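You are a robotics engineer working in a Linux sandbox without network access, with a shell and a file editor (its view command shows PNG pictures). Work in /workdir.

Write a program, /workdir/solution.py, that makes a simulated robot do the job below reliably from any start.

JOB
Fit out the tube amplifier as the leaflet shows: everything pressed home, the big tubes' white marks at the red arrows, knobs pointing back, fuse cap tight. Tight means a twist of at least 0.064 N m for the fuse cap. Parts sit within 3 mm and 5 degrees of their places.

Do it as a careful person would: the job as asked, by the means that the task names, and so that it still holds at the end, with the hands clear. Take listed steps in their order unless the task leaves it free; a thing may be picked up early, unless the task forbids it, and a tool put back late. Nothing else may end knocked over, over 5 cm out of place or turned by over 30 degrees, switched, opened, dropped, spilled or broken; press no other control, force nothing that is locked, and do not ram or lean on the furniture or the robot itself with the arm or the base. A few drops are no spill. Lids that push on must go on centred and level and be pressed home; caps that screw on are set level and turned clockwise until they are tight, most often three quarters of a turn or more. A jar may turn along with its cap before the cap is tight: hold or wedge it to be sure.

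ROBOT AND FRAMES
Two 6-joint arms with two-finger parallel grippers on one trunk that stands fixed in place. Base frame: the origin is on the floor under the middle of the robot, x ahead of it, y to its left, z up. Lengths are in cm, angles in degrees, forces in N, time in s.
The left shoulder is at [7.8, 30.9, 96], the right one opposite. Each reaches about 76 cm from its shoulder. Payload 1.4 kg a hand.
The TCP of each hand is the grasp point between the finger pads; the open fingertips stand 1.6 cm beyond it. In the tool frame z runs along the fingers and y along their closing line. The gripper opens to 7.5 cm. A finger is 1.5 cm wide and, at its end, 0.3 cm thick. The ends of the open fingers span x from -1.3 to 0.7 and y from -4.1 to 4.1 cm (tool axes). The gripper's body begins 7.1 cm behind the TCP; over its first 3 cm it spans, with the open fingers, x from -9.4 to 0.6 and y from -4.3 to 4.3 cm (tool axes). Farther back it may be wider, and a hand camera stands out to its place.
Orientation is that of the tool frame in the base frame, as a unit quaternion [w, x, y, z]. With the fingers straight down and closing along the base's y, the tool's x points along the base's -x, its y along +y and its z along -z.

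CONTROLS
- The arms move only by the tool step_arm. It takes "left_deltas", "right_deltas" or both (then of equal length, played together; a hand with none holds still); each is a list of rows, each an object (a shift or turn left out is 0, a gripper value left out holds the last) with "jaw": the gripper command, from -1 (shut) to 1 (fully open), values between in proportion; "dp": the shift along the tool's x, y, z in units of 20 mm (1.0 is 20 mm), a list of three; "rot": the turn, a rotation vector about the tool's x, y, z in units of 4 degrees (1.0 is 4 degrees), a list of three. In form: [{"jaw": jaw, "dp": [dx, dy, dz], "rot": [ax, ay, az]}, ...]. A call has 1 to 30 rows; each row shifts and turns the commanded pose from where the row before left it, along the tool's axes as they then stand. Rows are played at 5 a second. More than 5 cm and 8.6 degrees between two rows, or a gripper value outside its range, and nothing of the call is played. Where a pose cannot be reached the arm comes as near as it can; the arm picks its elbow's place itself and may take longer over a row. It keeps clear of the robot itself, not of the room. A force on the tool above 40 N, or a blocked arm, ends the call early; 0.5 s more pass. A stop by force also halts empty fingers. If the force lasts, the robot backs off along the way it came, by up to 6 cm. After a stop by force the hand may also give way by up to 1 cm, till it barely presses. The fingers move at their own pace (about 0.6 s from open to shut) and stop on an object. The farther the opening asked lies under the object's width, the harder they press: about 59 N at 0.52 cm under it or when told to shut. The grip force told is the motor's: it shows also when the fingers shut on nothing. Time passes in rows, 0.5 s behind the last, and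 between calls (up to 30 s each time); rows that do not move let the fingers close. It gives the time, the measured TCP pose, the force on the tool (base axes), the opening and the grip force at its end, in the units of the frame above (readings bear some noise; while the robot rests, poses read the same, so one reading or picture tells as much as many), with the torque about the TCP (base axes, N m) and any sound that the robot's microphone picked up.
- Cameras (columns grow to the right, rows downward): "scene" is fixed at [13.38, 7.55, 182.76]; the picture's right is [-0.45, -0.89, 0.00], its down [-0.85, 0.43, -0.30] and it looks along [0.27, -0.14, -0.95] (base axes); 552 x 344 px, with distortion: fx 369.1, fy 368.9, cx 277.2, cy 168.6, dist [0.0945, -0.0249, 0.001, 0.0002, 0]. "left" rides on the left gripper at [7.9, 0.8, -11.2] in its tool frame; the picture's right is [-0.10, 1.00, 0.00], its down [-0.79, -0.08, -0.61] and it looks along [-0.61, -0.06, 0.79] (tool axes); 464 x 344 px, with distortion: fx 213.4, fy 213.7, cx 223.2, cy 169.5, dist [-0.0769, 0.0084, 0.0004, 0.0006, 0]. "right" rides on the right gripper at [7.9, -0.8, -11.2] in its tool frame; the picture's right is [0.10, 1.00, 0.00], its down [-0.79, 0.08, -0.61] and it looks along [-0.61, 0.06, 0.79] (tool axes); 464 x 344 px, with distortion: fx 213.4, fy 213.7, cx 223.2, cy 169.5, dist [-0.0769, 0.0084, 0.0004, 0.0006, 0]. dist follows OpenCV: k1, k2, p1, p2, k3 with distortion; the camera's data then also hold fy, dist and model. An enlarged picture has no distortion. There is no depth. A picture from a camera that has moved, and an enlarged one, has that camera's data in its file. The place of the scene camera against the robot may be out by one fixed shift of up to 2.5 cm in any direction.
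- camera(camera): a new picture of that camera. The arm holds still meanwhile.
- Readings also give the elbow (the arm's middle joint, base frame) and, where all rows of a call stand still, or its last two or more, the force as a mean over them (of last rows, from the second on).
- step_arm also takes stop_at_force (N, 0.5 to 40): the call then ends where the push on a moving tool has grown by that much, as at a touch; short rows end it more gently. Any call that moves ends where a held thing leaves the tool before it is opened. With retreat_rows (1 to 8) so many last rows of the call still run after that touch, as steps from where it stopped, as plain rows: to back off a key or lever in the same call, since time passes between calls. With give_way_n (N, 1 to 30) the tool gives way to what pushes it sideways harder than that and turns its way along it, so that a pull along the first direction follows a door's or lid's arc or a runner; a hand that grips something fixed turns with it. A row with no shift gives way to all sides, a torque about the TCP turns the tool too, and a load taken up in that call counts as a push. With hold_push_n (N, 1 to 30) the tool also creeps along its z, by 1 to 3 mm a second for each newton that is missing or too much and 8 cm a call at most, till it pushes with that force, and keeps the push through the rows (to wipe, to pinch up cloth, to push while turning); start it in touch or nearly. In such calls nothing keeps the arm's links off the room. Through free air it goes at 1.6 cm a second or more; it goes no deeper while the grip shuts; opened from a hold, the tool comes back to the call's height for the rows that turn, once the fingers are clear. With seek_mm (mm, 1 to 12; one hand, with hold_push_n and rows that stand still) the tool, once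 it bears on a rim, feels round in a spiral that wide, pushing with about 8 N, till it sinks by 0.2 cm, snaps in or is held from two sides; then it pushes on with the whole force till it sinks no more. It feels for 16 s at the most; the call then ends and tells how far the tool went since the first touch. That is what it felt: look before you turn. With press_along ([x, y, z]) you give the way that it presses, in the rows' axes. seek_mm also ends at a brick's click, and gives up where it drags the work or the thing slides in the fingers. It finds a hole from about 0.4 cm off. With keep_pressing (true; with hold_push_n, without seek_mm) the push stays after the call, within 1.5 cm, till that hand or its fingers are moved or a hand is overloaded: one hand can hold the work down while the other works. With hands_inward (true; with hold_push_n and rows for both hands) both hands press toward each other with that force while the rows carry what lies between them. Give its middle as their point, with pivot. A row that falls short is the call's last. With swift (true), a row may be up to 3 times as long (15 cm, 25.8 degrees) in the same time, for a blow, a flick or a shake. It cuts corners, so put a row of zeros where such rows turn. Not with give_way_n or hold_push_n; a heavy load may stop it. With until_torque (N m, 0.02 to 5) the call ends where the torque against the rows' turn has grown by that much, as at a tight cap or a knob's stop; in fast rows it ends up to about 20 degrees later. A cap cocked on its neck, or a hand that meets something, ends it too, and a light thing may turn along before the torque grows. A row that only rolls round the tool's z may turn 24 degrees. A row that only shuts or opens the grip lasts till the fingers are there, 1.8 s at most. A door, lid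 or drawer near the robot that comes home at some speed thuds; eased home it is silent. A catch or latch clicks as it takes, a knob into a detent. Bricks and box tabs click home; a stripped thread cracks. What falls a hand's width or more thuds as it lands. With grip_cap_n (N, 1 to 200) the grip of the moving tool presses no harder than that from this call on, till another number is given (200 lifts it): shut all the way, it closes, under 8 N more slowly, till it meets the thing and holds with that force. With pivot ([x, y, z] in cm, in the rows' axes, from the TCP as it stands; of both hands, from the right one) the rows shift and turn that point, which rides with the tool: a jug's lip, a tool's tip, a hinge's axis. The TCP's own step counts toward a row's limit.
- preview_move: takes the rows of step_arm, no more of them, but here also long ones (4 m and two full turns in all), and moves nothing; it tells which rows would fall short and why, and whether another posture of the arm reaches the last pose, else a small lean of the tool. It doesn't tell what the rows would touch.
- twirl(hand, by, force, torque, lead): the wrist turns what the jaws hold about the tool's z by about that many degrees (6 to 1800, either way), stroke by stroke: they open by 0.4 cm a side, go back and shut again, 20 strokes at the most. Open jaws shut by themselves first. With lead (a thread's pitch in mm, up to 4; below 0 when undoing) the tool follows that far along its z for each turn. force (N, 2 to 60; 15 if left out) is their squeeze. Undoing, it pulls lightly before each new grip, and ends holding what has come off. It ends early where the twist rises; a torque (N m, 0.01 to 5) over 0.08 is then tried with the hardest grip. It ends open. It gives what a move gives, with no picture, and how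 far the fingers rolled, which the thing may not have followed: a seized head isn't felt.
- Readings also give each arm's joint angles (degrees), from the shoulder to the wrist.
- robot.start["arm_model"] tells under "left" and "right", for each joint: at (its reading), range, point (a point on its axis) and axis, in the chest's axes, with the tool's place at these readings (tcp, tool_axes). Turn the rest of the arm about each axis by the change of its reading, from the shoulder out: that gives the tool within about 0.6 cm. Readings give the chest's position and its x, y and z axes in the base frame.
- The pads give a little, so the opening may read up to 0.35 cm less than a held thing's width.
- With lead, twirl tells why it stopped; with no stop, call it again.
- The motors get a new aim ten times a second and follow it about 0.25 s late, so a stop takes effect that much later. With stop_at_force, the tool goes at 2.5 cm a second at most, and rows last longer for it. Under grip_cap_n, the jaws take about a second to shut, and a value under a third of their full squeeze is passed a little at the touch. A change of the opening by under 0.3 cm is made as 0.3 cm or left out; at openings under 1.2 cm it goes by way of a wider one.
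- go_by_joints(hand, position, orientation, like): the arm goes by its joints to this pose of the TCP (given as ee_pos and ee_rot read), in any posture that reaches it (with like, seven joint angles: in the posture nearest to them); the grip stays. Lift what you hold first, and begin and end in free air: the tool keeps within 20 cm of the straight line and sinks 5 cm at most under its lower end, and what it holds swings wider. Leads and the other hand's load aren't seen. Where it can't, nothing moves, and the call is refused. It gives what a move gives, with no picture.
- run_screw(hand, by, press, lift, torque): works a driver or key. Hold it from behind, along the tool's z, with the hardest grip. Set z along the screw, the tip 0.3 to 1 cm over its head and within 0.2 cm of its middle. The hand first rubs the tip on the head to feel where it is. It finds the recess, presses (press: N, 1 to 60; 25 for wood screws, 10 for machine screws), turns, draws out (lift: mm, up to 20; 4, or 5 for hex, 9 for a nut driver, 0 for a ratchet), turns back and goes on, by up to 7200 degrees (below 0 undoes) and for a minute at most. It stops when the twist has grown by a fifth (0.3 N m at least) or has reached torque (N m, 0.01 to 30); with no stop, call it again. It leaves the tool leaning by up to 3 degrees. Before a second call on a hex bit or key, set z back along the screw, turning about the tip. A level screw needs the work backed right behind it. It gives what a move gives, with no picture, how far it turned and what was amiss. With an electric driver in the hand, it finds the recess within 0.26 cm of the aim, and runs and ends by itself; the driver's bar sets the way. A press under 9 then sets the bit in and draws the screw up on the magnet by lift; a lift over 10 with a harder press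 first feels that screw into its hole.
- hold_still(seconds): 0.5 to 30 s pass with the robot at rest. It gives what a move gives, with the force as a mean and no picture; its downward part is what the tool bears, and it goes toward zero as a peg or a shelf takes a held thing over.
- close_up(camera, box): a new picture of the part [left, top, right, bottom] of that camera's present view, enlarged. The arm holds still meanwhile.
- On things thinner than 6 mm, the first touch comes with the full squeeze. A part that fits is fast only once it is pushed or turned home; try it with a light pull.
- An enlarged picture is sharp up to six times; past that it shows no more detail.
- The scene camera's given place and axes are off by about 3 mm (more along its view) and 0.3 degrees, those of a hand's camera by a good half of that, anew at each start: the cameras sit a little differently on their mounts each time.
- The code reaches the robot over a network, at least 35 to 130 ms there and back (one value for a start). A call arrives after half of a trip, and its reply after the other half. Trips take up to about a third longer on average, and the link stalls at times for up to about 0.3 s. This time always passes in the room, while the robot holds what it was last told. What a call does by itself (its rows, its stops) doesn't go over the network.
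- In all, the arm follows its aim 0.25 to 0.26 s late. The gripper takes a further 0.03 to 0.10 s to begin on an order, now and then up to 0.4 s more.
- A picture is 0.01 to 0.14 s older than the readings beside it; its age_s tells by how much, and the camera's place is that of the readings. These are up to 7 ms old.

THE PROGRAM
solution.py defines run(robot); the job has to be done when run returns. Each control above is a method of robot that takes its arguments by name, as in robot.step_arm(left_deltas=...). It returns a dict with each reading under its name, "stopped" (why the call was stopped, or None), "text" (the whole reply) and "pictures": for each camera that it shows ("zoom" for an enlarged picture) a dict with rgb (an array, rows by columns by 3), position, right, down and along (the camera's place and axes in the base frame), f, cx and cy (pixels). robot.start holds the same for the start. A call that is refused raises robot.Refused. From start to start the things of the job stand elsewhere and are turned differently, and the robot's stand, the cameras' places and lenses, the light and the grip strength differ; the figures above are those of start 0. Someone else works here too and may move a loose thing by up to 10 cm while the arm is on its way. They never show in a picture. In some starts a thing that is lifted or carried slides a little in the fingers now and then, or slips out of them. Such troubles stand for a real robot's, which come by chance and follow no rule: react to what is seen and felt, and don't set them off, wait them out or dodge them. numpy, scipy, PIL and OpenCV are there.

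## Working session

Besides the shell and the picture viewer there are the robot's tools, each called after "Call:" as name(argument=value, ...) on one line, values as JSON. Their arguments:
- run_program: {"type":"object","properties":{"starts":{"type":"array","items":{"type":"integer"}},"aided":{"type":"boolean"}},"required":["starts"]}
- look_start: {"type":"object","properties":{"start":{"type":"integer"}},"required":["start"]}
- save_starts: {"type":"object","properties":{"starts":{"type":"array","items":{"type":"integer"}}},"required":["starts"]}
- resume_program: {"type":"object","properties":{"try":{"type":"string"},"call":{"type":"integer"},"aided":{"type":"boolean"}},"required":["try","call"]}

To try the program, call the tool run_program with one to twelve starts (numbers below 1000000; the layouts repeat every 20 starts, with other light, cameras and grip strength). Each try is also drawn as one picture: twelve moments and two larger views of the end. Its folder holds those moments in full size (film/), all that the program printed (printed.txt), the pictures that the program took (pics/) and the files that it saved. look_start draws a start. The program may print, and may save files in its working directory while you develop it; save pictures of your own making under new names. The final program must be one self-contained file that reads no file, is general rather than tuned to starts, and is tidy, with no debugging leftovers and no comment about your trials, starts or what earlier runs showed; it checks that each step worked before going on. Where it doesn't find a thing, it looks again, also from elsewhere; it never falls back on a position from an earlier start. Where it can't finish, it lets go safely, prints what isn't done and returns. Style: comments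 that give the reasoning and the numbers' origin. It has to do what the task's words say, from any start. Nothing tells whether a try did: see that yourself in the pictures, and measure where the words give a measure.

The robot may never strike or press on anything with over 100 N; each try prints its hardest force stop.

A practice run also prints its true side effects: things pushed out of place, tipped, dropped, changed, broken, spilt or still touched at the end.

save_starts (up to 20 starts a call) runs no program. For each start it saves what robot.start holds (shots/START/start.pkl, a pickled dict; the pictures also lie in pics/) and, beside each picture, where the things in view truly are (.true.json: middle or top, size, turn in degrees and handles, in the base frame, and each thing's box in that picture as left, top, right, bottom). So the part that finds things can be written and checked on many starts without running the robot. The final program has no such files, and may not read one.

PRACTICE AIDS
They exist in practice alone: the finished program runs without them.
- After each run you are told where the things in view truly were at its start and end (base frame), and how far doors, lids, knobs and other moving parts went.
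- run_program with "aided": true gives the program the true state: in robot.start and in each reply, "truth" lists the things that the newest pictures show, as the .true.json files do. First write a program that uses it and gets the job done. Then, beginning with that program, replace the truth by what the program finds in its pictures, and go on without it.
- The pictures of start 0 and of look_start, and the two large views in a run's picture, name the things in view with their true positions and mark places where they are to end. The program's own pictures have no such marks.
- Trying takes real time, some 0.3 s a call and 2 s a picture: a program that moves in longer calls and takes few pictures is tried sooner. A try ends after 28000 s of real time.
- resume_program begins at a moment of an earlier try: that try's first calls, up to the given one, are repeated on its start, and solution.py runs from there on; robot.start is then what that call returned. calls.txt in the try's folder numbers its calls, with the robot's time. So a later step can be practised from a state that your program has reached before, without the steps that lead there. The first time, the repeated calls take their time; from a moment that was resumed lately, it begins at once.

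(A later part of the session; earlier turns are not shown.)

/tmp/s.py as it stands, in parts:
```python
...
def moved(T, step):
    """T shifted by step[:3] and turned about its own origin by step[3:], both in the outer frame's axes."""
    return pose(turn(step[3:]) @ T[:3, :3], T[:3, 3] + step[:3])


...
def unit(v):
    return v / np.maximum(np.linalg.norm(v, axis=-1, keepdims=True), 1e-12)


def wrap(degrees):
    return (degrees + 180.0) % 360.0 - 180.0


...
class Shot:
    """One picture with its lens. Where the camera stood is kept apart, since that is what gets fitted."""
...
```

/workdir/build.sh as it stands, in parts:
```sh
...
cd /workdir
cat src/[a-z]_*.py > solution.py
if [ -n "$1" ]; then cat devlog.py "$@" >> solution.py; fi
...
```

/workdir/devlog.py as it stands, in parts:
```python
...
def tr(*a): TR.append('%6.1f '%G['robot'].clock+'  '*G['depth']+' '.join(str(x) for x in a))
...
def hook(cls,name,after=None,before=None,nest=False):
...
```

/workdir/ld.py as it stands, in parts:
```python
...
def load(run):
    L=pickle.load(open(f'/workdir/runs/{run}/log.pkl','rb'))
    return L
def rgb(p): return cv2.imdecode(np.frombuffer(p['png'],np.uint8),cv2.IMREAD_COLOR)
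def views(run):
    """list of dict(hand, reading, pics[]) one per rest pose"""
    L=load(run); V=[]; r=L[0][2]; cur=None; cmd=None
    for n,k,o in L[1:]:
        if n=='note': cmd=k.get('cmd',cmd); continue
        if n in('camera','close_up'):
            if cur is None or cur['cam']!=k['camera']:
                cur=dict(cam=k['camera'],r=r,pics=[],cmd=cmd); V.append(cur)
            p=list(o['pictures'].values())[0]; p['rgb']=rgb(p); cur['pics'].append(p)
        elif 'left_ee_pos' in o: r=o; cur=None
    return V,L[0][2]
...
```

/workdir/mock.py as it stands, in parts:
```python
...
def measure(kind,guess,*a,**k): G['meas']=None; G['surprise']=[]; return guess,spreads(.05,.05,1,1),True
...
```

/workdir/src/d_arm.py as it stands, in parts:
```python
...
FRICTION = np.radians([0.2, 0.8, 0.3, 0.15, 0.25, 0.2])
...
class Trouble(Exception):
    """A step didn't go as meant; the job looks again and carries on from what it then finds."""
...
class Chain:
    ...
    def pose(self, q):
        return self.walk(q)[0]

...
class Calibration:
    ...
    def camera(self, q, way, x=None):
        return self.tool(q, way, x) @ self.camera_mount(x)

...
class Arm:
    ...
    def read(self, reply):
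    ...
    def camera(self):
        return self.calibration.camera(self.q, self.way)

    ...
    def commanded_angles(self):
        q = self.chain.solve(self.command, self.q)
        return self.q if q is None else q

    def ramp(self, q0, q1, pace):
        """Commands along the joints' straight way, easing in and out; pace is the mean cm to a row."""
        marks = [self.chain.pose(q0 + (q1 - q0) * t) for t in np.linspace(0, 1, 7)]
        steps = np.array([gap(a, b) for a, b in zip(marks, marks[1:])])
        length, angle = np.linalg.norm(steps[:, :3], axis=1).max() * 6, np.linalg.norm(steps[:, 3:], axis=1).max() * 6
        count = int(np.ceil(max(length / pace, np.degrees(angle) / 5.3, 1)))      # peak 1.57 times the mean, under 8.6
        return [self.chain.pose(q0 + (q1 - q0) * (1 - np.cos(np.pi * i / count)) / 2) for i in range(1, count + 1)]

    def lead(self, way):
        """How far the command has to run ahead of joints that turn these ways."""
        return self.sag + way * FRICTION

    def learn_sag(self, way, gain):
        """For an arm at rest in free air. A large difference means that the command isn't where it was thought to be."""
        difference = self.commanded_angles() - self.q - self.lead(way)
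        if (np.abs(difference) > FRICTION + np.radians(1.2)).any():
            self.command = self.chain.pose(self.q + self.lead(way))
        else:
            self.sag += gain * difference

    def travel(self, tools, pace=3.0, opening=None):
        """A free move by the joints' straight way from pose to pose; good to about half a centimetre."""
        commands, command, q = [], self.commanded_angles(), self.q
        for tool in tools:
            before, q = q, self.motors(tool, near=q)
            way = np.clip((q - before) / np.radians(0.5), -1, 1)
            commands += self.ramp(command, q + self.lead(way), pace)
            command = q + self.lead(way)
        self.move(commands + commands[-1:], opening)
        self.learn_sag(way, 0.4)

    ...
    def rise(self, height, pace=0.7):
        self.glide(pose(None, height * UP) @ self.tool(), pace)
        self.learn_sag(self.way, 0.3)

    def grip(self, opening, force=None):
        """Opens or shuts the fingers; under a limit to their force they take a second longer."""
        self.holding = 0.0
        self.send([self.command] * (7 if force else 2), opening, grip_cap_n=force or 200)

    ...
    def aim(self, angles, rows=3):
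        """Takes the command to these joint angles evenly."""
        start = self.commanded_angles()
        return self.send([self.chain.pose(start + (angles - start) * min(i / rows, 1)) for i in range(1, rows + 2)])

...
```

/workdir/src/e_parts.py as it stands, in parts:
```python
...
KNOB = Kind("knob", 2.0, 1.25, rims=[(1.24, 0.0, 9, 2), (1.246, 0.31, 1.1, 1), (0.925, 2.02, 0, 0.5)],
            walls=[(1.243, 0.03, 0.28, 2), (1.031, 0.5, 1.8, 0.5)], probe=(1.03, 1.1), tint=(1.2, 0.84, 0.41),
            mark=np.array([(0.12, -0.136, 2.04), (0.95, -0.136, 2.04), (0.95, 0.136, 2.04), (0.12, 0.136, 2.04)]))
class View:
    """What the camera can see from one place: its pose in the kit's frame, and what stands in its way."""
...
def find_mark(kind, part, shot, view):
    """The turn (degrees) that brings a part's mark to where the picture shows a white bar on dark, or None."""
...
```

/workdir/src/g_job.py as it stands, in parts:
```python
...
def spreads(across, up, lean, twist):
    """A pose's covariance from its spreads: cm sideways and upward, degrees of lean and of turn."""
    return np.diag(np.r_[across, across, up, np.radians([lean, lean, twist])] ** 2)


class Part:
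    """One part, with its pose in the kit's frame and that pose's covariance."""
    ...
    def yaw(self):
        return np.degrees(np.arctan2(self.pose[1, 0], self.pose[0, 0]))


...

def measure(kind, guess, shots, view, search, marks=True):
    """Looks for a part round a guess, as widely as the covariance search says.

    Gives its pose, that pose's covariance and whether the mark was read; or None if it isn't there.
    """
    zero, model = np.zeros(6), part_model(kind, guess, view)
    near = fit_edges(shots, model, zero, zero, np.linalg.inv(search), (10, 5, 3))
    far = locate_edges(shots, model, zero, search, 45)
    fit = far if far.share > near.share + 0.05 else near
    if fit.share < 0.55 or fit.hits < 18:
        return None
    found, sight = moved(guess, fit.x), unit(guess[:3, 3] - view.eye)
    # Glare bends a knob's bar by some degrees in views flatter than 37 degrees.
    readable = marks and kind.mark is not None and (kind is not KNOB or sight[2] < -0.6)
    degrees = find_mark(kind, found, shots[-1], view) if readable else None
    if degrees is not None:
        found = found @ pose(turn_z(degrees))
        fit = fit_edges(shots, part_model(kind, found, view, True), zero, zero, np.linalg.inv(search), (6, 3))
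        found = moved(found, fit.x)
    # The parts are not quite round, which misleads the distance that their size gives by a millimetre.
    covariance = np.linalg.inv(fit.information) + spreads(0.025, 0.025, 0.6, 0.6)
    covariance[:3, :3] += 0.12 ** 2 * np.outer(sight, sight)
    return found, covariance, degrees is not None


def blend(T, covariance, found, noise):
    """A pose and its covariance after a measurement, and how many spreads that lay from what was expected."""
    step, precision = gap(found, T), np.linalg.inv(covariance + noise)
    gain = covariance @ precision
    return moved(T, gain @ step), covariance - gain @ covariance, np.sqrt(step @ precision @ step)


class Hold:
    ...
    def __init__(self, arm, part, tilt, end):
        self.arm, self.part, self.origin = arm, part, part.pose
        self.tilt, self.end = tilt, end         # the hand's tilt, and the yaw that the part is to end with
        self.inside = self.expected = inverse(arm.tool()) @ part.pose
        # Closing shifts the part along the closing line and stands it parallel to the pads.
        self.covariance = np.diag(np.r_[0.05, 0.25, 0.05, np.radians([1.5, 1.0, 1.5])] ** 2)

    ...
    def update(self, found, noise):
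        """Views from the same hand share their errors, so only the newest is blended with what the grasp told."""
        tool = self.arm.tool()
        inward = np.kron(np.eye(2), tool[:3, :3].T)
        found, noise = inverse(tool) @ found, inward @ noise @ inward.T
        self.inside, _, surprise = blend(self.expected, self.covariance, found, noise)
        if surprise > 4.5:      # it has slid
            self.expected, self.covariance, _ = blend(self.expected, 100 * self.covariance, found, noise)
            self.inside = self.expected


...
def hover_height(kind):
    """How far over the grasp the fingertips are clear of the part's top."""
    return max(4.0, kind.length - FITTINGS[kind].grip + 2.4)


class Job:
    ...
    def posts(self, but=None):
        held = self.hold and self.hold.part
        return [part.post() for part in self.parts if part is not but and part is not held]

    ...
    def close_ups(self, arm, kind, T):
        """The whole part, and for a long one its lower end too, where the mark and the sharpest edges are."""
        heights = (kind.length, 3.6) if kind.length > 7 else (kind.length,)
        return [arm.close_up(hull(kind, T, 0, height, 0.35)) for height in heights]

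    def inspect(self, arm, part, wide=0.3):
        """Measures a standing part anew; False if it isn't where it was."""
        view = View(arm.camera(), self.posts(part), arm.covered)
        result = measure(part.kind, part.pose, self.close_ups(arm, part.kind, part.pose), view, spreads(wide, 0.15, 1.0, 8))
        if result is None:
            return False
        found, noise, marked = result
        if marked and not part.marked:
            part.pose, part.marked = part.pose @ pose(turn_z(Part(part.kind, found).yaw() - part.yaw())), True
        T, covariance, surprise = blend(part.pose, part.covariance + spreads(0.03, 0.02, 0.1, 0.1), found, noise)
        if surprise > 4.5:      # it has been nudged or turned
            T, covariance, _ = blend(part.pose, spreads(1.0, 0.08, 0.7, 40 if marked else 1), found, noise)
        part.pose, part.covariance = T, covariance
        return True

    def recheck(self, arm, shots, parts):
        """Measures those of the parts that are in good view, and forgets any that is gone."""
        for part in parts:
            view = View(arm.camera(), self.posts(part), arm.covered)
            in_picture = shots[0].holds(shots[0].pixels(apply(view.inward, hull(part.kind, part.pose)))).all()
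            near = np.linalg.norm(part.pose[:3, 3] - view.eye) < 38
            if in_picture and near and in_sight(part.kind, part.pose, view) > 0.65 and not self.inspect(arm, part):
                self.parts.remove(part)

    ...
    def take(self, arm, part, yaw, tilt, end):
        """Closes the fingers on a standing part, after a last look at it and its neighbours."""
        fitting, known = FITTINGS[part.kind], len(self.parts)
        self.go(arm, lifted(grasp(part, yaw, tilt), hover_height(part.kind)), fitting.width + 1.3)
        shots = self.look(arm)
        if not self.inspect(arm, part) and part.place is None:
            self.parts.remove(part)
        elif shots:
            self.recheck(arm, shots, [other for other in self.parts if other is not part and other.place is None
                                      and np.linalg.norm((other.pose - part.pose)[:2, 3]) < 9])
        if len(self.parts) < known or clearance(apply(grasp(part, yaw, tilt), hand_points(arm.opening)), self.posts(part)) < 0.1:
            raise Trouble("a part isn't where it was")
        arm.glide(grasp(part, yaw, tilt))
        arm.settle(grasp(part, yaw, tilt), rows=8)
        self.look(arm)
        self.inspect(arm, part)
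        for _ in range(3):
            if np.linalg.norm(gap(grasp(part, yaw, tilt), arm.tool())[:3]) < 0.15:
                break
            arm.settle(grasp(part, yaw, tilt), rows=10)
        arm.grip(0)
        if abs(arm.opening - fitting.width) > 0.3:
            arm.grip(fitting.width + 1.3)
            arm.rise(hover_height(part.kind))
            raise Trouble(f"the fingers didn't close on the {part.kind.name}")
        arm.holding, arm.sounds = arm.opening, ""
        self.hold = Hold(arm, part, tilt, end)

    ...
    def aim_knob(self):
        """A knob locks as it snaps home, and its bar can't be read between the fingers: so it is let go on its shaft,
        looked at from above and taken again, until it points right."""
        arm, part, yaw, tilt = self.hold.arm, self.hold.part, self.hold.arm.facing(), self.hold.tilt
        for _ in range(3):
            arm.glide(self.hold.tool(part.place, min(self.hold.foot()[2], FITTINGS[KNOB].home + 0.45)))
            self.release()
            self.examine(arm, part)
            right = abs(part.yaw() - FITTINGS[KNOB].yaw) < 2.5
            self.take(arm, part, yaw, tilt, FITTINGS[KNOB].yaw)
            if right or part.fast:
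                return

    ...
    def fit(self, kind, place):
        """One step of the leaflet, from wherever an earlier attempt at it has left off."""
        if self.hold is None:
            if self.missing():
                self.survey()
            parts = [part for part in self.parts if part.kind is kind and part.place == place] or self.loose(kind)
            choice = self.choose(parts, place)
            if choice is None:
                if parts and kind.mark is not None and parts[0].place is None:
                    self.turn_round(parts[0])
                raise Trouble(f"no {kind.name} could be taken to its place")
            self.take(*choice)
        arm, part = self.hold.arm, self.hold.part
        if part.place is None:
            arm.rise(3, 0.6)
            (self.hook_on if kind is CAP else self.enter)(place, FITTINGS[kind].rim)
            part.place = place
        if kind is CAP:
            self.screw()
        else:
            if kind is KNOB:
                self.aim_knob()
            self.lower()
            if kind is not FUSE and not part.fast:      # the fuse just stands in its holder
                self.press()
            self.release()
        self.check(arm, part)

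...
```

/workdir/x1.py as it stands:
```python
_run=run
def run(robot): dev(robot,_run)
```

View /workdir/v/a.png

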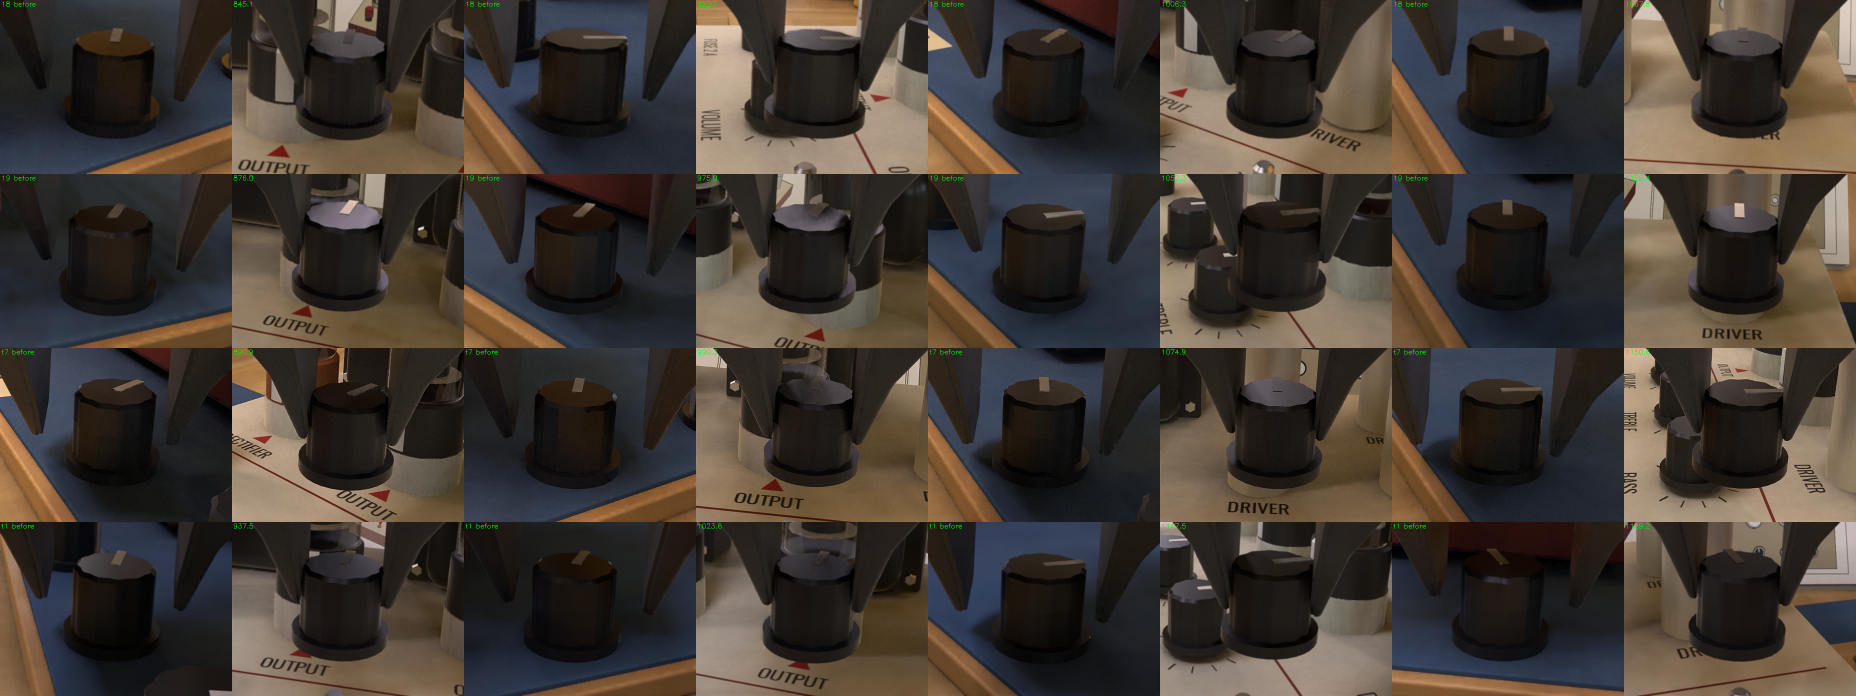

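```bash
cd /workdir && cat src/b_edges.py | sed -n 1,222p
```

```text
# ------------------------------------------------------------------ pictures and edge fitting

class Shot:
    """One picture with its lens. Where the camera stood is kept apart, since that is what gets fitted."""

    def __init__(self, picture):
        self.rgb = np.ascontiguousarray(picture["rgb"]).astype(np.float32)
        self.f = np.array([picture["f"], picture.get("fy", picture["f"])], float)
        self.centre = np.array([picture["cx"], picture["cy"]], float)
        self.dist = np.asarray(picture.get("dist", np.zeros(5)), float)
        axes = np.array([picture["right"], picture["down"], picture["along"]], float).T
        self.told = pose(Rotation.from_matrix(axes).as_matrix(), picture["position"])
        self.size = np.array(self.rgb.shape[1::-1])

    def pixels(self, seen):
        """Pixels of points given in the camera's frame."""
        xy = seen[..., :2] / np.maximum(seen[..., 2:], 0.5)
        if self.dist.any():
            k1, k2, p1, p2, k3 = self.dist
            x, y = xy[..., 0], xy[..., 1]
            r2 = np.minimum(x * x + y * y, 2.5)      # the lens polynomial folds back outside the picture
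            k = 1 + r2 * (k1 + r2 * (k2 + r2 * k3))
            xy = np.stack([x * k + 2 * p1 * x * y + p2 * (r2 + 2 * x * x),
                           y * k + 2 * p2 * x * y + p1 * (r2 + 2 * y * y)], -1)
        return xy * self.f + self.centre

    def holds(self, pixels, margin=3):
        return ((pixels >= margin) & (pixels <= self.size - 1 - margin)).all(-1)

    def sample(self, pixels):
        grid = pixels.reshape(len(pixels), -1, 2).astype(np.float32)
        values = cv2.remap(self.rgb, grid, None, cv2.INTER_LINEAR, borderMode=cv2.BORDER_REPLICATE)
        return values.reshape(pixels.shape[:-1] + (3,))


# What an edge looks like from its left to its right, going along it: any step in colour, a dark
# line, a step to the darker or the lighter, or a step away from the mat's blue.
STEP, DARK_LINE, DARKER, LIGHTER, LESS_BLUE = range(5)


class Edges:
    """Sample points on edges: place, direction, look, width (for lines), weight and the side they face."""

    def __init__(self, points=(), along=(), look=STEP, width=0.0, weight=1.0, facing=(0, 0, 0)):
        self.points = np.reshape(points, (-1, 3)).astype(float)
        count = len(self.points)
        self.along = np.broadcast_to(np.reshape(along, (-1, 3)), (count, 3))
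        self.facing = np.broadcast_to(np.reshape(facing, (-1, 3)), (count, 3))
        self.look, self.width, self.weight = (np.broadcast_to(v, count) for v in (look, width, weight))

    def fields(self):
        return self.points, self.along, self.look, self.width, self.weight, self.facing

    def __getitem__(self, keep):
        return Edges(*(field[keep] for field in self.fields()))

    def __len__(self):
        return len(self.points)

    def placed(self, T):
        R = T[:3, :3]
        return Edges(apply(T, self.points), self.along @ R.T, self.look, self.width, self.weight, self.facing @ R.T)


def joined(pieces):
    return Edges(*(np.concatenate(field) for field in zip(*(piece.fields() for piece in pieces))))


def line(a, b, pitch=0.5, **style):
    a, b = np.asarray(a, float), np.asarray(b, float)
    count = max(1, round(np.linalg.norm(b - a) / pitch))
    return Edges(a + np.outer((np.arange(count) + 0.5) / count, b - a), unit(b - a), **style)


def circle(centre, radius, count=16, side=0, **style):
    """A level circle, anticlockwise from above. side=1: seen only on the near side, as at a cylinder's foot."""
    angle = (np.arange(count) + 0.5) * 2 * np.pi / count
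    out = np.stack([np.cos(angle), np.sin(angle), 0 * angle], 1)
    return Edges(np.asarray(centre, float) + radius * out, np.cross(UP, out), facing=side * out, **style)


def edge_response(shot, at, normal, look, width, reach):
    """How well each place within reach (pixels) across an edge fits that edge's look."""
    pad = 6
    across = np.arange(-reach - pad, reach + pad + 1, dtype=np.float32)
    tangent = normal[:, ::-1] * [1, -1]
    grid = (at[:, None, None] + across[:, None, None] * normal[:, None, None]
            + np.array([-1.5, 0, 1.5])[:, None] * tangent[:, None, None])
    colour = shot.sample(grid).mean(2)
    level = colour.mean(2)
    scale = 25 + cv2.blur(level, (5, 1))       # contrast is taken against the local brightness, for sun and shade

    def filtered(values, kernel):
        return cv2.filter2D(values, -1, np.float32([kernel]))

    slope = filtered(colour, [-0.25, -0.75, 0, 0.75, 0.25]) / scale[..., None]
    response = np.select([look[:, None] == kind for kind in (DARKER, LIGHTER, LESS_BLUE)],
                         [-slope.mean(2), slope.mean(2), slope[..., 0] - slope[..., 2]], np.linalg.norm(slope, axis=2) / 1.7)
    lines = look == DARK_LINE
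    sigmas = np.clip(np.round(width * 0.45), 1, 3)
    for sigma in np.unique(sigmas[lines]):
        rows = lines & (sigmas == sigma)
        x = np.arange(-pad, pad + 1) / sigma
        kernel = (x * x - 1) * np.exp(-x * x / 2)
        kernel -= kernel.mean()
        response[rows] = filtered(level[rows], 3 * kernel / np.abs(kernel).sum()) / scale[rows]
    return response[:, pad:-pad]


def edge_candidates(response, count=3, floor=0.035):
    """Offsets (sub-pixel) and strengths of the strongest peaks in each row."""
    before, here, after = response[:, :-2], response[:, 1:-1], response[:, 2:]
    peak = np.where((here >= before) & (here > after) & (here > floor), here, 0)
    best = np.argsort(-peak, axis=1)[:, :count]
    a, b, c, strength = (np.take_along_axis(v, best, 1) for v in (before, here, after, peak))
    offset = best + 1 - response.shape[1] // 2 + 0.5 * (a - c) / np.minimum(a - 2 * b + c, -1e-6)
    strength = np.where(strength > 0.3 * strength[:, :1], strength, 0)
    return np.where(strength > 0, offset, 1e4), strength


def project_edges(shot, edges):
    """For edges in the camera's frame: pixels, the normals to their right, and line widths in pixels."""
    at = shot.pixels(edges.points)
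    tangent = unit(shot.pixels(edges.points + 0.01 * edges.along) - at)
    return at, tangent[:, ::-1] * [-1, 1], edges.width * shot.f[0] / np.maximum(edges.points[:, 2], 1)


class Fit:
    """Outcome of fit_edges: the parameters, their information matrix, and the share of samples that agree."""

    def __init__(self, x, information, share, hits):
        self.x, self.information, self.share, self.hits = x, information, share, hits

    def spread(self):
        return np.sqrt(np.diag(np.linalg.inv(self.information)))


def fit_edges(shots, model, x, prior_x, prior_information, reaches=(8, 4, 3)):
    """Fits parameters x so that model(x), edges in the camera's frame, lies on the pictures' edges.

    model(x, chosen) returns the edges and a token for the samples that are in view; with that token passed
    back it returns the same samples, which keeps the differences for the Jacobian consistent.
    Each sample keeps a few candidate edges and follows the nearest, under a Tukey weight.
    """
    x = np.array(x, float)
    information, share, hits = prior_information, 0.0, 0
    for reach in reaches:
        edges, chosen = model(x, None)
        nudged = [model(x + 1e-4 * e, chosen)[0].points for e in np.eye(len(x))]
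        rows = []
        for shot in shots:
            at, normal, width = project_edges(shot, edges)
            keep = shot.holds(at) & (edges.points[:, 2] > 3)
            if keep.any():
                at, normal = at[keep], normal[keep]
                slope = np.stack([((shot.pixels(p[keep]) - at) * normal).sum(1) / 1e-4 for p in nudged], 1)
                found = edge_candidates(edge_response(shot, at, normal, edges.look[keep], width[keep], reach + 1))
                rows.append((slope, *found, edges.weight[keep]))
        if not rows:
            return Fit(x, prior_information, 0.0, 0)
        slope, offset, strength, weight = (np.concatenate(v) for v in zip(*rows))
        step = np.zeros(len(x))
        for limit in np.geomspace(reach + 1, max(1.2, reach / 3), 8):
            miss = offset - (slope @ step)[:, None]
            nearest = np.argmin(np.abs(miss), 1)[:, None]
            miss, power = (np.take_along_axis(v, nearest, 1)[:, 0] for v in (miss, strength))
            # One sample is good to about 0.6 px, allowing for errors that neighbours share.
            w = weight * np.minimum(power / 0.12, 1) * np.clip(1 - (miss / limit) ** 2, 0, 1) ** 2 / 0.6 ** 2
            information = prior_information + slope.T @ (w[:, None] * slope)
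            step += np.linalg.solve(information, slope.T @ (w * miss) + prior_information @ (prior_x - x - step))
        x += step
        agree = np.abs(miss) < 1.0
        share, hits = float(np.average(agree, weights=weight)), int(agree.sum())
    return Fit(x, information, share, hits)


def search_edges(shot, model, x, covariance, reach, tries=3):
    """Rough parameters for fit_edges where the guess x may be off by up to reach pixels.

    Every sample's response across its edge is tabled once; clouds of parameters drawn from the covariance
    are scored against that table and narrowed round their best members. Gives one guess for each try.
    """
    edges, chosen = model(x, None)
    at, normal, width = project_edges(shot, edges)
    keep = shot.holds(at) & (edges.points[:, 2] > 3)
    if keep.sum() < 8:
        return [x]
    at, normal = at[keep], normal[keep]
    slope = np.stack([((shot.pixels(model(x + 1e-4 * e, chosen)[0].points[keep]) - at) * normal).sum(1) / 1e-4
                      for e in np.eye(len(x))], 1).astype(np.float32)
    response = np.clip(edge_response(shot, at, normal, edges.look[keep], width[keep], reach), 0, 0.2)
    response = (response * edges.weight[keep, None]).astype(np.float32)
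    tables = []
    for blur in (7, 5, 5, 3, 3, 1):
        table = cv2.blur(cv2.dilate(response, np.ones((1, blur))), (blur + 2, 1))
        table -= 0.7 * cv2.blur(table, (31, 1))       # busy surroundings must not count as a match
        table[:, [0, -1]] = 0
        tables.append(table)
    random = np.random.default_rng(0)
    precision, guesses = np.linalg.inv(covariance), []
    for _ in range(tries):
        cloud = random.multivariate_normal(np.zeros(len(x)), covariance, 6000)
        for table in tables:
            column = np.clip(cloud.astype(np.float32) @ slope.T + reach + 0.5, 0, 2 * reach).astype(int)
            score = table[np.arange(len(at)), column].mean(1) - 2e-4 * ((cloud @ precision) * cloud).sum(1)
            best = cloud[np.argsort(-score)[:40]]
            scatter = random.multivariate_normal(np.zeros(len(x)), 0.3 * np.cov(best.T) + 1e-3 * covariance, 2000)
            cloud = np.vstack([best, best[random.integers(0, 20, 2000)] + scatter])
        guesses.append(x + best[0])
    return guesses


def locate_edges(shots, model, x, covariance, reach):
    """Searches in the first picture, fits every guess to all pictures and keeps the one that agrees best."""
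    precision = np.linalg.inv(covariance)
    fits = []
    for guess in search_edges(shots[0], model, x, covariance, reach):
        rough = fit_edges(shots[:1], model, guess, x, precision, (6, 4))
        fits.append(fit_edges(shots, model, rough.x, x, precision, (5, 3)))
    return max(fits, key=lambda fit: fit.share)
```

```bash
cd /workdir && cat > t30.py <<'E'
import sys,pickle,numpy as np,cv2,glob
from ld import *
exec(''.join(open(f).read() for f in sorted(glob.glob('src/[a-z]_*.py'))).replace('sight[2] < -0.6','True'))
rng=np.random.default_rng(0)
for run in sys.argv[1:]:
    L=load(run); last=None; prev=None
    for i,(n,k,r) in enumerate(L):
        if n=='close_up': last=r['pictures']['zoom']
        if n=='note' and k.get('kind')=='knob':
            if k['tag']=='inspect' and k['pose'][2,3]<-3: prev=last,k
            if k['tag']=='watch' and prev is not None:
                p,kk=prev; p['rgb']=rgb(p); shot=Shot(p); view=View(kk['camera'],kk['posts']); T=kk['pose']; out=[]
                for j in range(6):
                    g=moved(T,np.r_[rng.normal(0,.06,3),np.radians(rng.normal(0,[.5,.5,4]))])
                    m=measure(KNOB,g,[shot],view,spreads(.3,.15,1,8))
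                    out.append(wrap(Part(KNOB,m[0]).yaw()-Part(KNOB,T).yaw()) if m and m[2] else np.nan)
                s=unit(T[:3,3]-view.eye)
                print(run[-2:],'rel %4.0f'%wrap(Part(KNOB,T).yaw()-np.degrees(np.arctan2(s[1],s[0]))),np.round(out,1)); prev=None
E
OMP_NUM_THREADS=1 python3 t30.py 024_start18 024_start19 024_start7 024_start1 023_start16 023_start17
```

```text
18 rel   -3 [-1.  -0.8 -1.  -1.  -1.  -1. ]
18 rel  -78 [1.4 1.3 1.4 1.4 1.3 1.3]
18 rel  -29 [0.8 0.8 0.8 0.8 0.8 0.8]
18 rel    1 [0.1 0.1 0.1 0.1 0.1 0.1]
19 rel  -13 [-0.5 -0.5 -0.5 -0.5 -0.5 -0.5]
19 rel  -19 [0.3 0.3 0.4 0.3 0.3 0.3]
19 rel  -69 [0.8 0.8 0.8 0.8 0.8 0.8]
19 rel    2 [-0. -0. -0. -0. -0. -0.]
t7 rel  -38 [0.4 0.4 0.3 0.4 0.4 0.4]
t7 rel   -3 [-0.1 -0.2 -0.1 -0.1 -0.2 -0.1]
t7 rel    3 [0.5 0.5 0.5 0.5 0.5 0.5]
t7 rel  -78 [-0.1 -0.  -0.1 -0.1  0.1 -0.1]
t1 rel   -9 [nan nan nan nan nan nan]
t1 rel  -14 [0.4 0.4 0.4 0.4 0.4 0.4]
t1 rel  -68 [1.7 1.7 1.7 1.7 1.6 1.6]
t1 rel   21 [-0.1 -0.1 -0.1 -0.1 -0.1 -0.1]
16 rel  -70 [3.5 3.4 3.4 3.4 3.5 3.5]
16 rel  -13 [-1.4 -1.5 -1.5 -1.5 -2.1 -1.4]
16 rel  -41 [5.  4.3 4.5 4.4 4.2 4.8]
16 rel   10 [-0.4 -0.4 -0.4 -0.4 -0.4 -0.4]
17 rel  -48 [3.7 3.7 3.6 3.6 3.7 3.6]
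17 rel   -4 [-0.5 -0.5 -0.5 -0.5 -0.5 -0.5]
17 rel  -68 [0.6 0.6 0.6 0.6 0.6 0.6]
17 rel    3 [0.2 0.3 0.3 0.3 0.3 0.3]
```

```bash
cd /workdir && cp -r src /tmp/src_ctx5 && grep -n "sag\b\|learn_sag\|lead(" src/*.py devlog.py mock.py | cut -c1-170 && cat mock.py
```

```text
src/d_arm.py:78:    The links stand off their motors by a fixed angle, a sag under gravity and the gears' play; what these do
src/d_arm.py:164:        self.sag = np.zeros(6)          # how far the joints would stay behind their commands without friction
src/d_arm.py:252:    def lead(self, way):
src/d_arm.py:254:        return self.sag + way * FRICTION
src/d_arm.py:256:    def learn_sag(self, way, gain):
src/d_arm.py:258:        difference = self.commanded_angles() - self.q - self.lead(way)
src/d_arm.py:260:            self.command = self.chain.pose(self.q + self.lead(way))
src/d_arm.py:262:            self.sag += gain * difference
src/d_arm.py:270:            commands += self.ramp(command, q + self.lead(way), pace)
src/d_arm.py:271:            command = q + self.lead(way)
src/d_arm.py:273:        self.learn_sag(way, 0.4)
src/d_arm.py:282:            ahead = ahead + np.abs(way) * (self.lead(np.sign(way)) - ahead)
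src/d_arm.py:297:        self.learn_sag(self.way, 0.3)
src/d_arm.py:307:        return [self.chain.pose(aim + self.sag + signs * SHAKE * strength * (-1) ** i)
src/d_arm.py:315:        self.learn_sag(self.way, gain)
src/d_arm.py:346:        self.aim(self.q + self.sag, 4)
devlog.py:84:    d=arm.commanded_angles()-arm.q-arm.lead(way)
devlog.py:85:    if (np.abs(d)>FRICTION+np.radians(1.2)).any(): tr('RESYNC',np.degrees(d),'sag',np.degrees(arm.sag))
devlog.py:86:hook(Arm,'learn_sag',before=_ls); hook(Arm,'bear_down',_ft('bore'))
"""kinematic dry run of solution.py (vision stubbed)"""
import pickle,sys,os,time,numpy as np
exec(compile(open('/workdir/solution.py').read(),'solution.py','exec'))
os.makedirs('/tmp/mock',exist_ok=True); os.chdir('/tmp/mock')
TRUE=[(OUTPUT,-12.5,22.5,130),(OUTPUT,-12.5,30,200),(RECTIFIER,-5,30,215),(FUSE,-4.5,21.5,0),(CAP,2,24,0)]+[(DRIVER,1.5,y,0) for y in(-21.5,-26.7,-31.9)]+[(SHIELD,-6,y,0) for y in(-21.1,-26.7,-32.3)]+[(KNOB,-14.3,y,a+90) for y,a in zip((-12.8,-18.6,-24.4,-30.2),(-65,-130,-25,-105))]
M={}
def _search(j,arm,shots):
    M['job']=j
    for k,x,y,a in TRUE:
        if (y>0)==(arm.side=='left') and k in j.missing():
            p=Part(k,pose(turn_z(a),(x,y,-4.96+k.lift))); p.marked=k.mark is not None; j.parts.append(p)
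Job.search=_search; Arm.locate=lambda *a:True
def measure(kind,guess,*a,**k): G['meas']=None; G['surprise']=[]; return guess,spreads(.05,.05,1,1),True
if 'G' not in globals(): G={}
class R:
    class Refused(Exception): pass
    def __init__(s):
        s.start=pickle.load(open('/workdir/shots/%s/start.pkl'%(sys.argv[1:] or [0])[0],'rb')); s.r={k:v for k,v in s.start.items() if k not in('pictures','arm_model','truth')}; s.r['stopped']=None
        chest=pose(np.array(s.start["chest axes"],float).T,s.start["chest position"]); s.ch={k:Chain(s.start['arm_model'][k],chest) for k in('left','right')}
        s.q={k:c.rest for k,c in s.ch.items()}; s.C={k:c.pose(c.rest) for k,c in s.ch.items()}
    def step_arm(s,**k):
        heard={}; M['strokes']=M.get('strokes',0)+(k.get('grip_cap_n')==40)
        for side in s.ch:
            if side+'_deltas' not in k: continue
            assert 1<=len(k[side+'_deltas'])<=30
            for r in k[side+'_deltas']:
                assert np.linalg.norm(r['dp'])<=2.5 and np.linalg.norm(r['rot'])<=2.15
                s.C[side]=s.C[side]@pose(turn(np.radians(r['rot'])*4),np.array(r['dp'])*2); s.r['clock']+=.2
                j=M.get('job'); C=s.C[side]
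                q=s.ch[side].solve(C,s.q[side])
                if q is None: print('MOCK out of reach')
                else:
                    f=FRICTION*.9; s.q[side]=np.clip(s.q[side],q-f,q+f)
                if 'jaw' in r:
                    w=0
                    if j:
                        p=j.hold.part if j.hold else min(j.parts,key=lambda p:np.linalg.norm(p.pose[:3,3]+FITTINGS[p.kind].grip*UP-j.working.tool()[:3,3])); w=FITTINGS[p.kind].width
                    s.r[side+'_gripper_width']=max(w,(r['jaw']+1)*3.75)
            if j and j.hold and j.working:
                a=j.working; z=(a.calibration.tool(s.q[side],a.way)@j.hold.inside)[:3,3]; h=FITTINGS[j.hold.part.kind].home
                if z[2]>h+.3: M['z']=z
                if (j.hold.part.place or abs(z[1])<17 and z[0]>-10) and z[2]<h-.3:
                    heard={'heard':'snap'}; s.q[side]=a.motors(j.hold.tool(min([p for _,p in STEPS],key=lambda p:np.linalg.norm(p-M.get('z',z)[:2])),h))
            T=s.ch[side].pose(s.q[side]); x,y,z,w=Rotation.from_matrix(T[:3,:3]).as_quat(); s.r[side+'_ee_rot']=[w,x,y,z]; s.r[side+'_ee_pos']=list(T[:3,3])
            a=np.zeros(7); a[s.ch[side].joints]=np.degrees(s.q[side]); s.r[side+'_joint angles']=list(a)
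            s.r[side+'_moment']=[0,0,.2 if M.get('strokes',0)>9 else .03]
            if 'hold_push_n' in k: s.C[side]=T
        s.r['clock']+=.5
        return dict(s.r,pictures={},**heard)
    def camera(s,camera): s.r['clock']+=.5; return dict(pictures={camera:dict(s.start['pictures'][camera],rgb=s.start['pictures'][camera]['rgb']*(camera=='scene'))})
    def close_up(s,camera,box): return dict(pictures={'zoom':s.camera(camera)['pictures'][camera]})
    def __getattr__(s,n): return lambda **k: dict(s.r,pictures={})
t=time.time(); run(R()); print('mock time',time.time()-t)
```

```bash
cd /workdir && python3 - <<'E'
import re
p='src/d_arm.py'; s=open(p).read()
def rep(a,b):
    global s
    assert s.count(a)==1,(a,s.count(a)); s=s.replace(a,b)
rep("        self.sag = np.zeros(6)          # how far the joints would stay behind their commands without friction\n","")
a=s.index("    def lead(self, way):"); b=s.index("    def travel(self")
s=s[:a]+'''    def recall(self, way, gain):
        """The robot never tells its command, and that wanders. At rest in free air it lies just the friction ahead
        of joints that last turned these ways; a small difference from that is noise in part, a large one is not."""
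        believed = self.commanded_angles()
        difference = self.q + way * FRICTION - believed
        lost = (np.abs(difference) > FRICTION + np.radians(1.2)).any()
        self.command = self.chain.pose(believed + (1 if lost else gain) * difference)

'''+s[b:]
rep("commands += self.ramp(command, q + self.lead(way), pace)\n            command = q + self.lead(way)","commands += self.ramp(command, q + way * FRICTION, pace)\n            command = q + way * FRICTION")
rep("ahead = ahead + np.abs(way) * (self.lead(np.sign(way)) - ahead)","ahead = ahead + np.abs(way) * (np.sign(way) * FRICTION - ahead)")
rep("aim + self.sag + signs","aim + signs")
rep("self.aim(self.q + self.sag, 4)","self.aim(self.q, 4)")
s=s.replace("self.learn_sag(","self.recall(")
open(p,'w').write(s)

p='src/g_job.py'; s=open(p).read()
rep('''def measure(kind, guess, shots, view, search, marks=True):
    """Looks for a part round a guess, as widely as the covariance search says.

    Gives its pose, that pose's covariance and whether the mark was read; or None if it isn't there.
    """''','''def measure(kind, guess, shots, view, search, marks):
    """Looks for a part round a guess, as widely as the covariance search says, and for its mark if asked to.

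    Gives its pose, that pose's covariance and whether the mark was read; or None if it isn't there.
    """''')
rep('''    # Glare bends a knob's bar by some degrees in views flatter than 37 degrees.
    readable = marks and kind.mark is not None and (kind is not KNOB or sight[2] < -0.6)
    degrees = find_mark(kind, found, shots[-1], view) if readable else None
''','''    degrees = find_mark(kind, found, shots[-1], view) if marks and kind.mark is not None else None
''')
rep('''        result = measure(part.kind, part.pose, self.close_ups(arm, part.kind, part.pose), view, spreads(wide, 0.15, 1.0, 8))
''','''        # Glare bends a knob's bar by up to 5 degrees in views flatter than 37 degrees.
        marks = part.kind is not KNOB or unit(part.pose[:3, 3] - view.eye)[2] < -0.6
        result = measure(part.kind, part.pose, self.close_ups(arm, part.kind, part.pose), view, spreads(0.3, 0.15, 1.0, 8), marks)
''')
rep("def inspect(self, arm, part, wide=0.3):","def inspect(self, arm, part):")
rep('''    def recheck(self, arm, shots, parts):''','''    def bar(self, arm, knob):
        """Where a knob's bar points as seen from between the fingers, or NaN; good only to compare like views."""
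        view = View(arm.camera(), self.posts(knob), arm.covered)
        result = measure(KNOB, knob.pose, self.close_ups(arm, KNOB, knob.pose), view, spreads(0.3, 0.15, 1.0, 8), True)
        return Part(KNOB, result[0]).yaw() if result and result[2] else np.nan

    def recheck(self, arm, shots, parts):''')
rep('''        arm.grip(0)
        if abs(arm.opening - fitting.width) > 0.3:
            arm.grip(fitting.width + 1.3)
            arm.rise(hover_height(part.kind))
            raise Trouble(f"the fingers didn't close on the {part.kind.name}")
''','''        # A knob rolls if one finger meets it first. Over the light chassis reflections hide its bar, so this is the
        # last chance to see that; a tube's mark stays in sight.
        bar = self.bar(arm, part) if part.kind is KNOB and part.place is None else np.nan
        arm.grip(0)
        rolled = np.isfinite(bar) and abs(wrap(self.bar(arm, part) - bar)) > 2.2
        if rolled or abs(arm.opening - fitting.width) > 0.3:
            part.covariance = spreads(0.3, 0.06, 0.5, 6)
            arm.grip(fitting.width + 1.3)
            arm.rise(hover_height(part.kind))
            raise Trouble(f"the fingers didn't close squarely on the {part.kind.name}")
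''')
rep('''        self.tilt, self.end = tilt, end         # the hand's tilt, and the yaw that the part is to end with
''','''        self.tilt, self.end = tilt, end         # the hand's tilt, and the yaw that the part is to end with
        self.slid = False
''')
rep('''        if surprise > 4.5:      # it has slid
            self.expected, self.covariance, _ = blend(self.expected, 100 * self.covariance, found, noise)
            self.inside = self.expected
''','''        if surprise > 4.5:
            self.expected, self.covariance, _ = blend(self.expected, 100 * self.covariance, found, noise)
            self.inside, self.slid = self.expected, True
''')
rep('''        """A knob locks as it snaps home, and its bar can't be read between the fingers: so it is let go on its shaft,
        looked at from above and taken again, until it points right."""''','''        """For a knob that has slid in the fingers. It locks as it snaps home, so it is let go on its shaft first,
        looked at from above and taken again, until it points right."""''')
rep('''            if kind is KNOB:
                self.aim_knob()''','''            if kind is KNOB and self.hold.slid:
                self.aim_knob()''')
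open(p,'w').write(s)

p='devlog.py'; s=open(p).read()
rep("d=arm.commanded_angles()-arm.q-arm.lead(way)","d=arm.commanded_angles()-arm.q-way*FRICTION")
rep(",'sag',np.degrees(arm.sag))",")")
rep("hook(Arm,'learn_sag',before=_ls)","hook(Job,'bar',lambda r,*a:tr('bar %.1f'%r)); hook(Arm,'recall',before=_ls)")
open(p,'w').write(s)
E
grep -n "inspect(" src/*.py | grep -v "def " | cut -c1-140; ./build.sh x1.py && OMP_NUM_THREADS=1 timeout 550 python3 mock.py | tail -5
```

```text
src/g_job.py:223:            if in_picture and near and in_sight(part.kind, part.pose, view) > 0.65 and not self.inspect(arm, part):
src/g_job.py:244:                    and in_sight(part.kind, part.pose, View(view.camera, self.posts(), arm.covered)) > 0.5 and self.inspect
src/g_job.py:354:        if not self.inspect(arm, part) and part.place is None:
src/g_job.py:364:        self.inspect(arm, part)
src/g_job.py:526:        self.inspect(arm, part)
src/g_job.py:538:            seen |= self.inspect(arm, part)
All parts are home and the fuse cap is tight.
mock time 119.0610249042511
```

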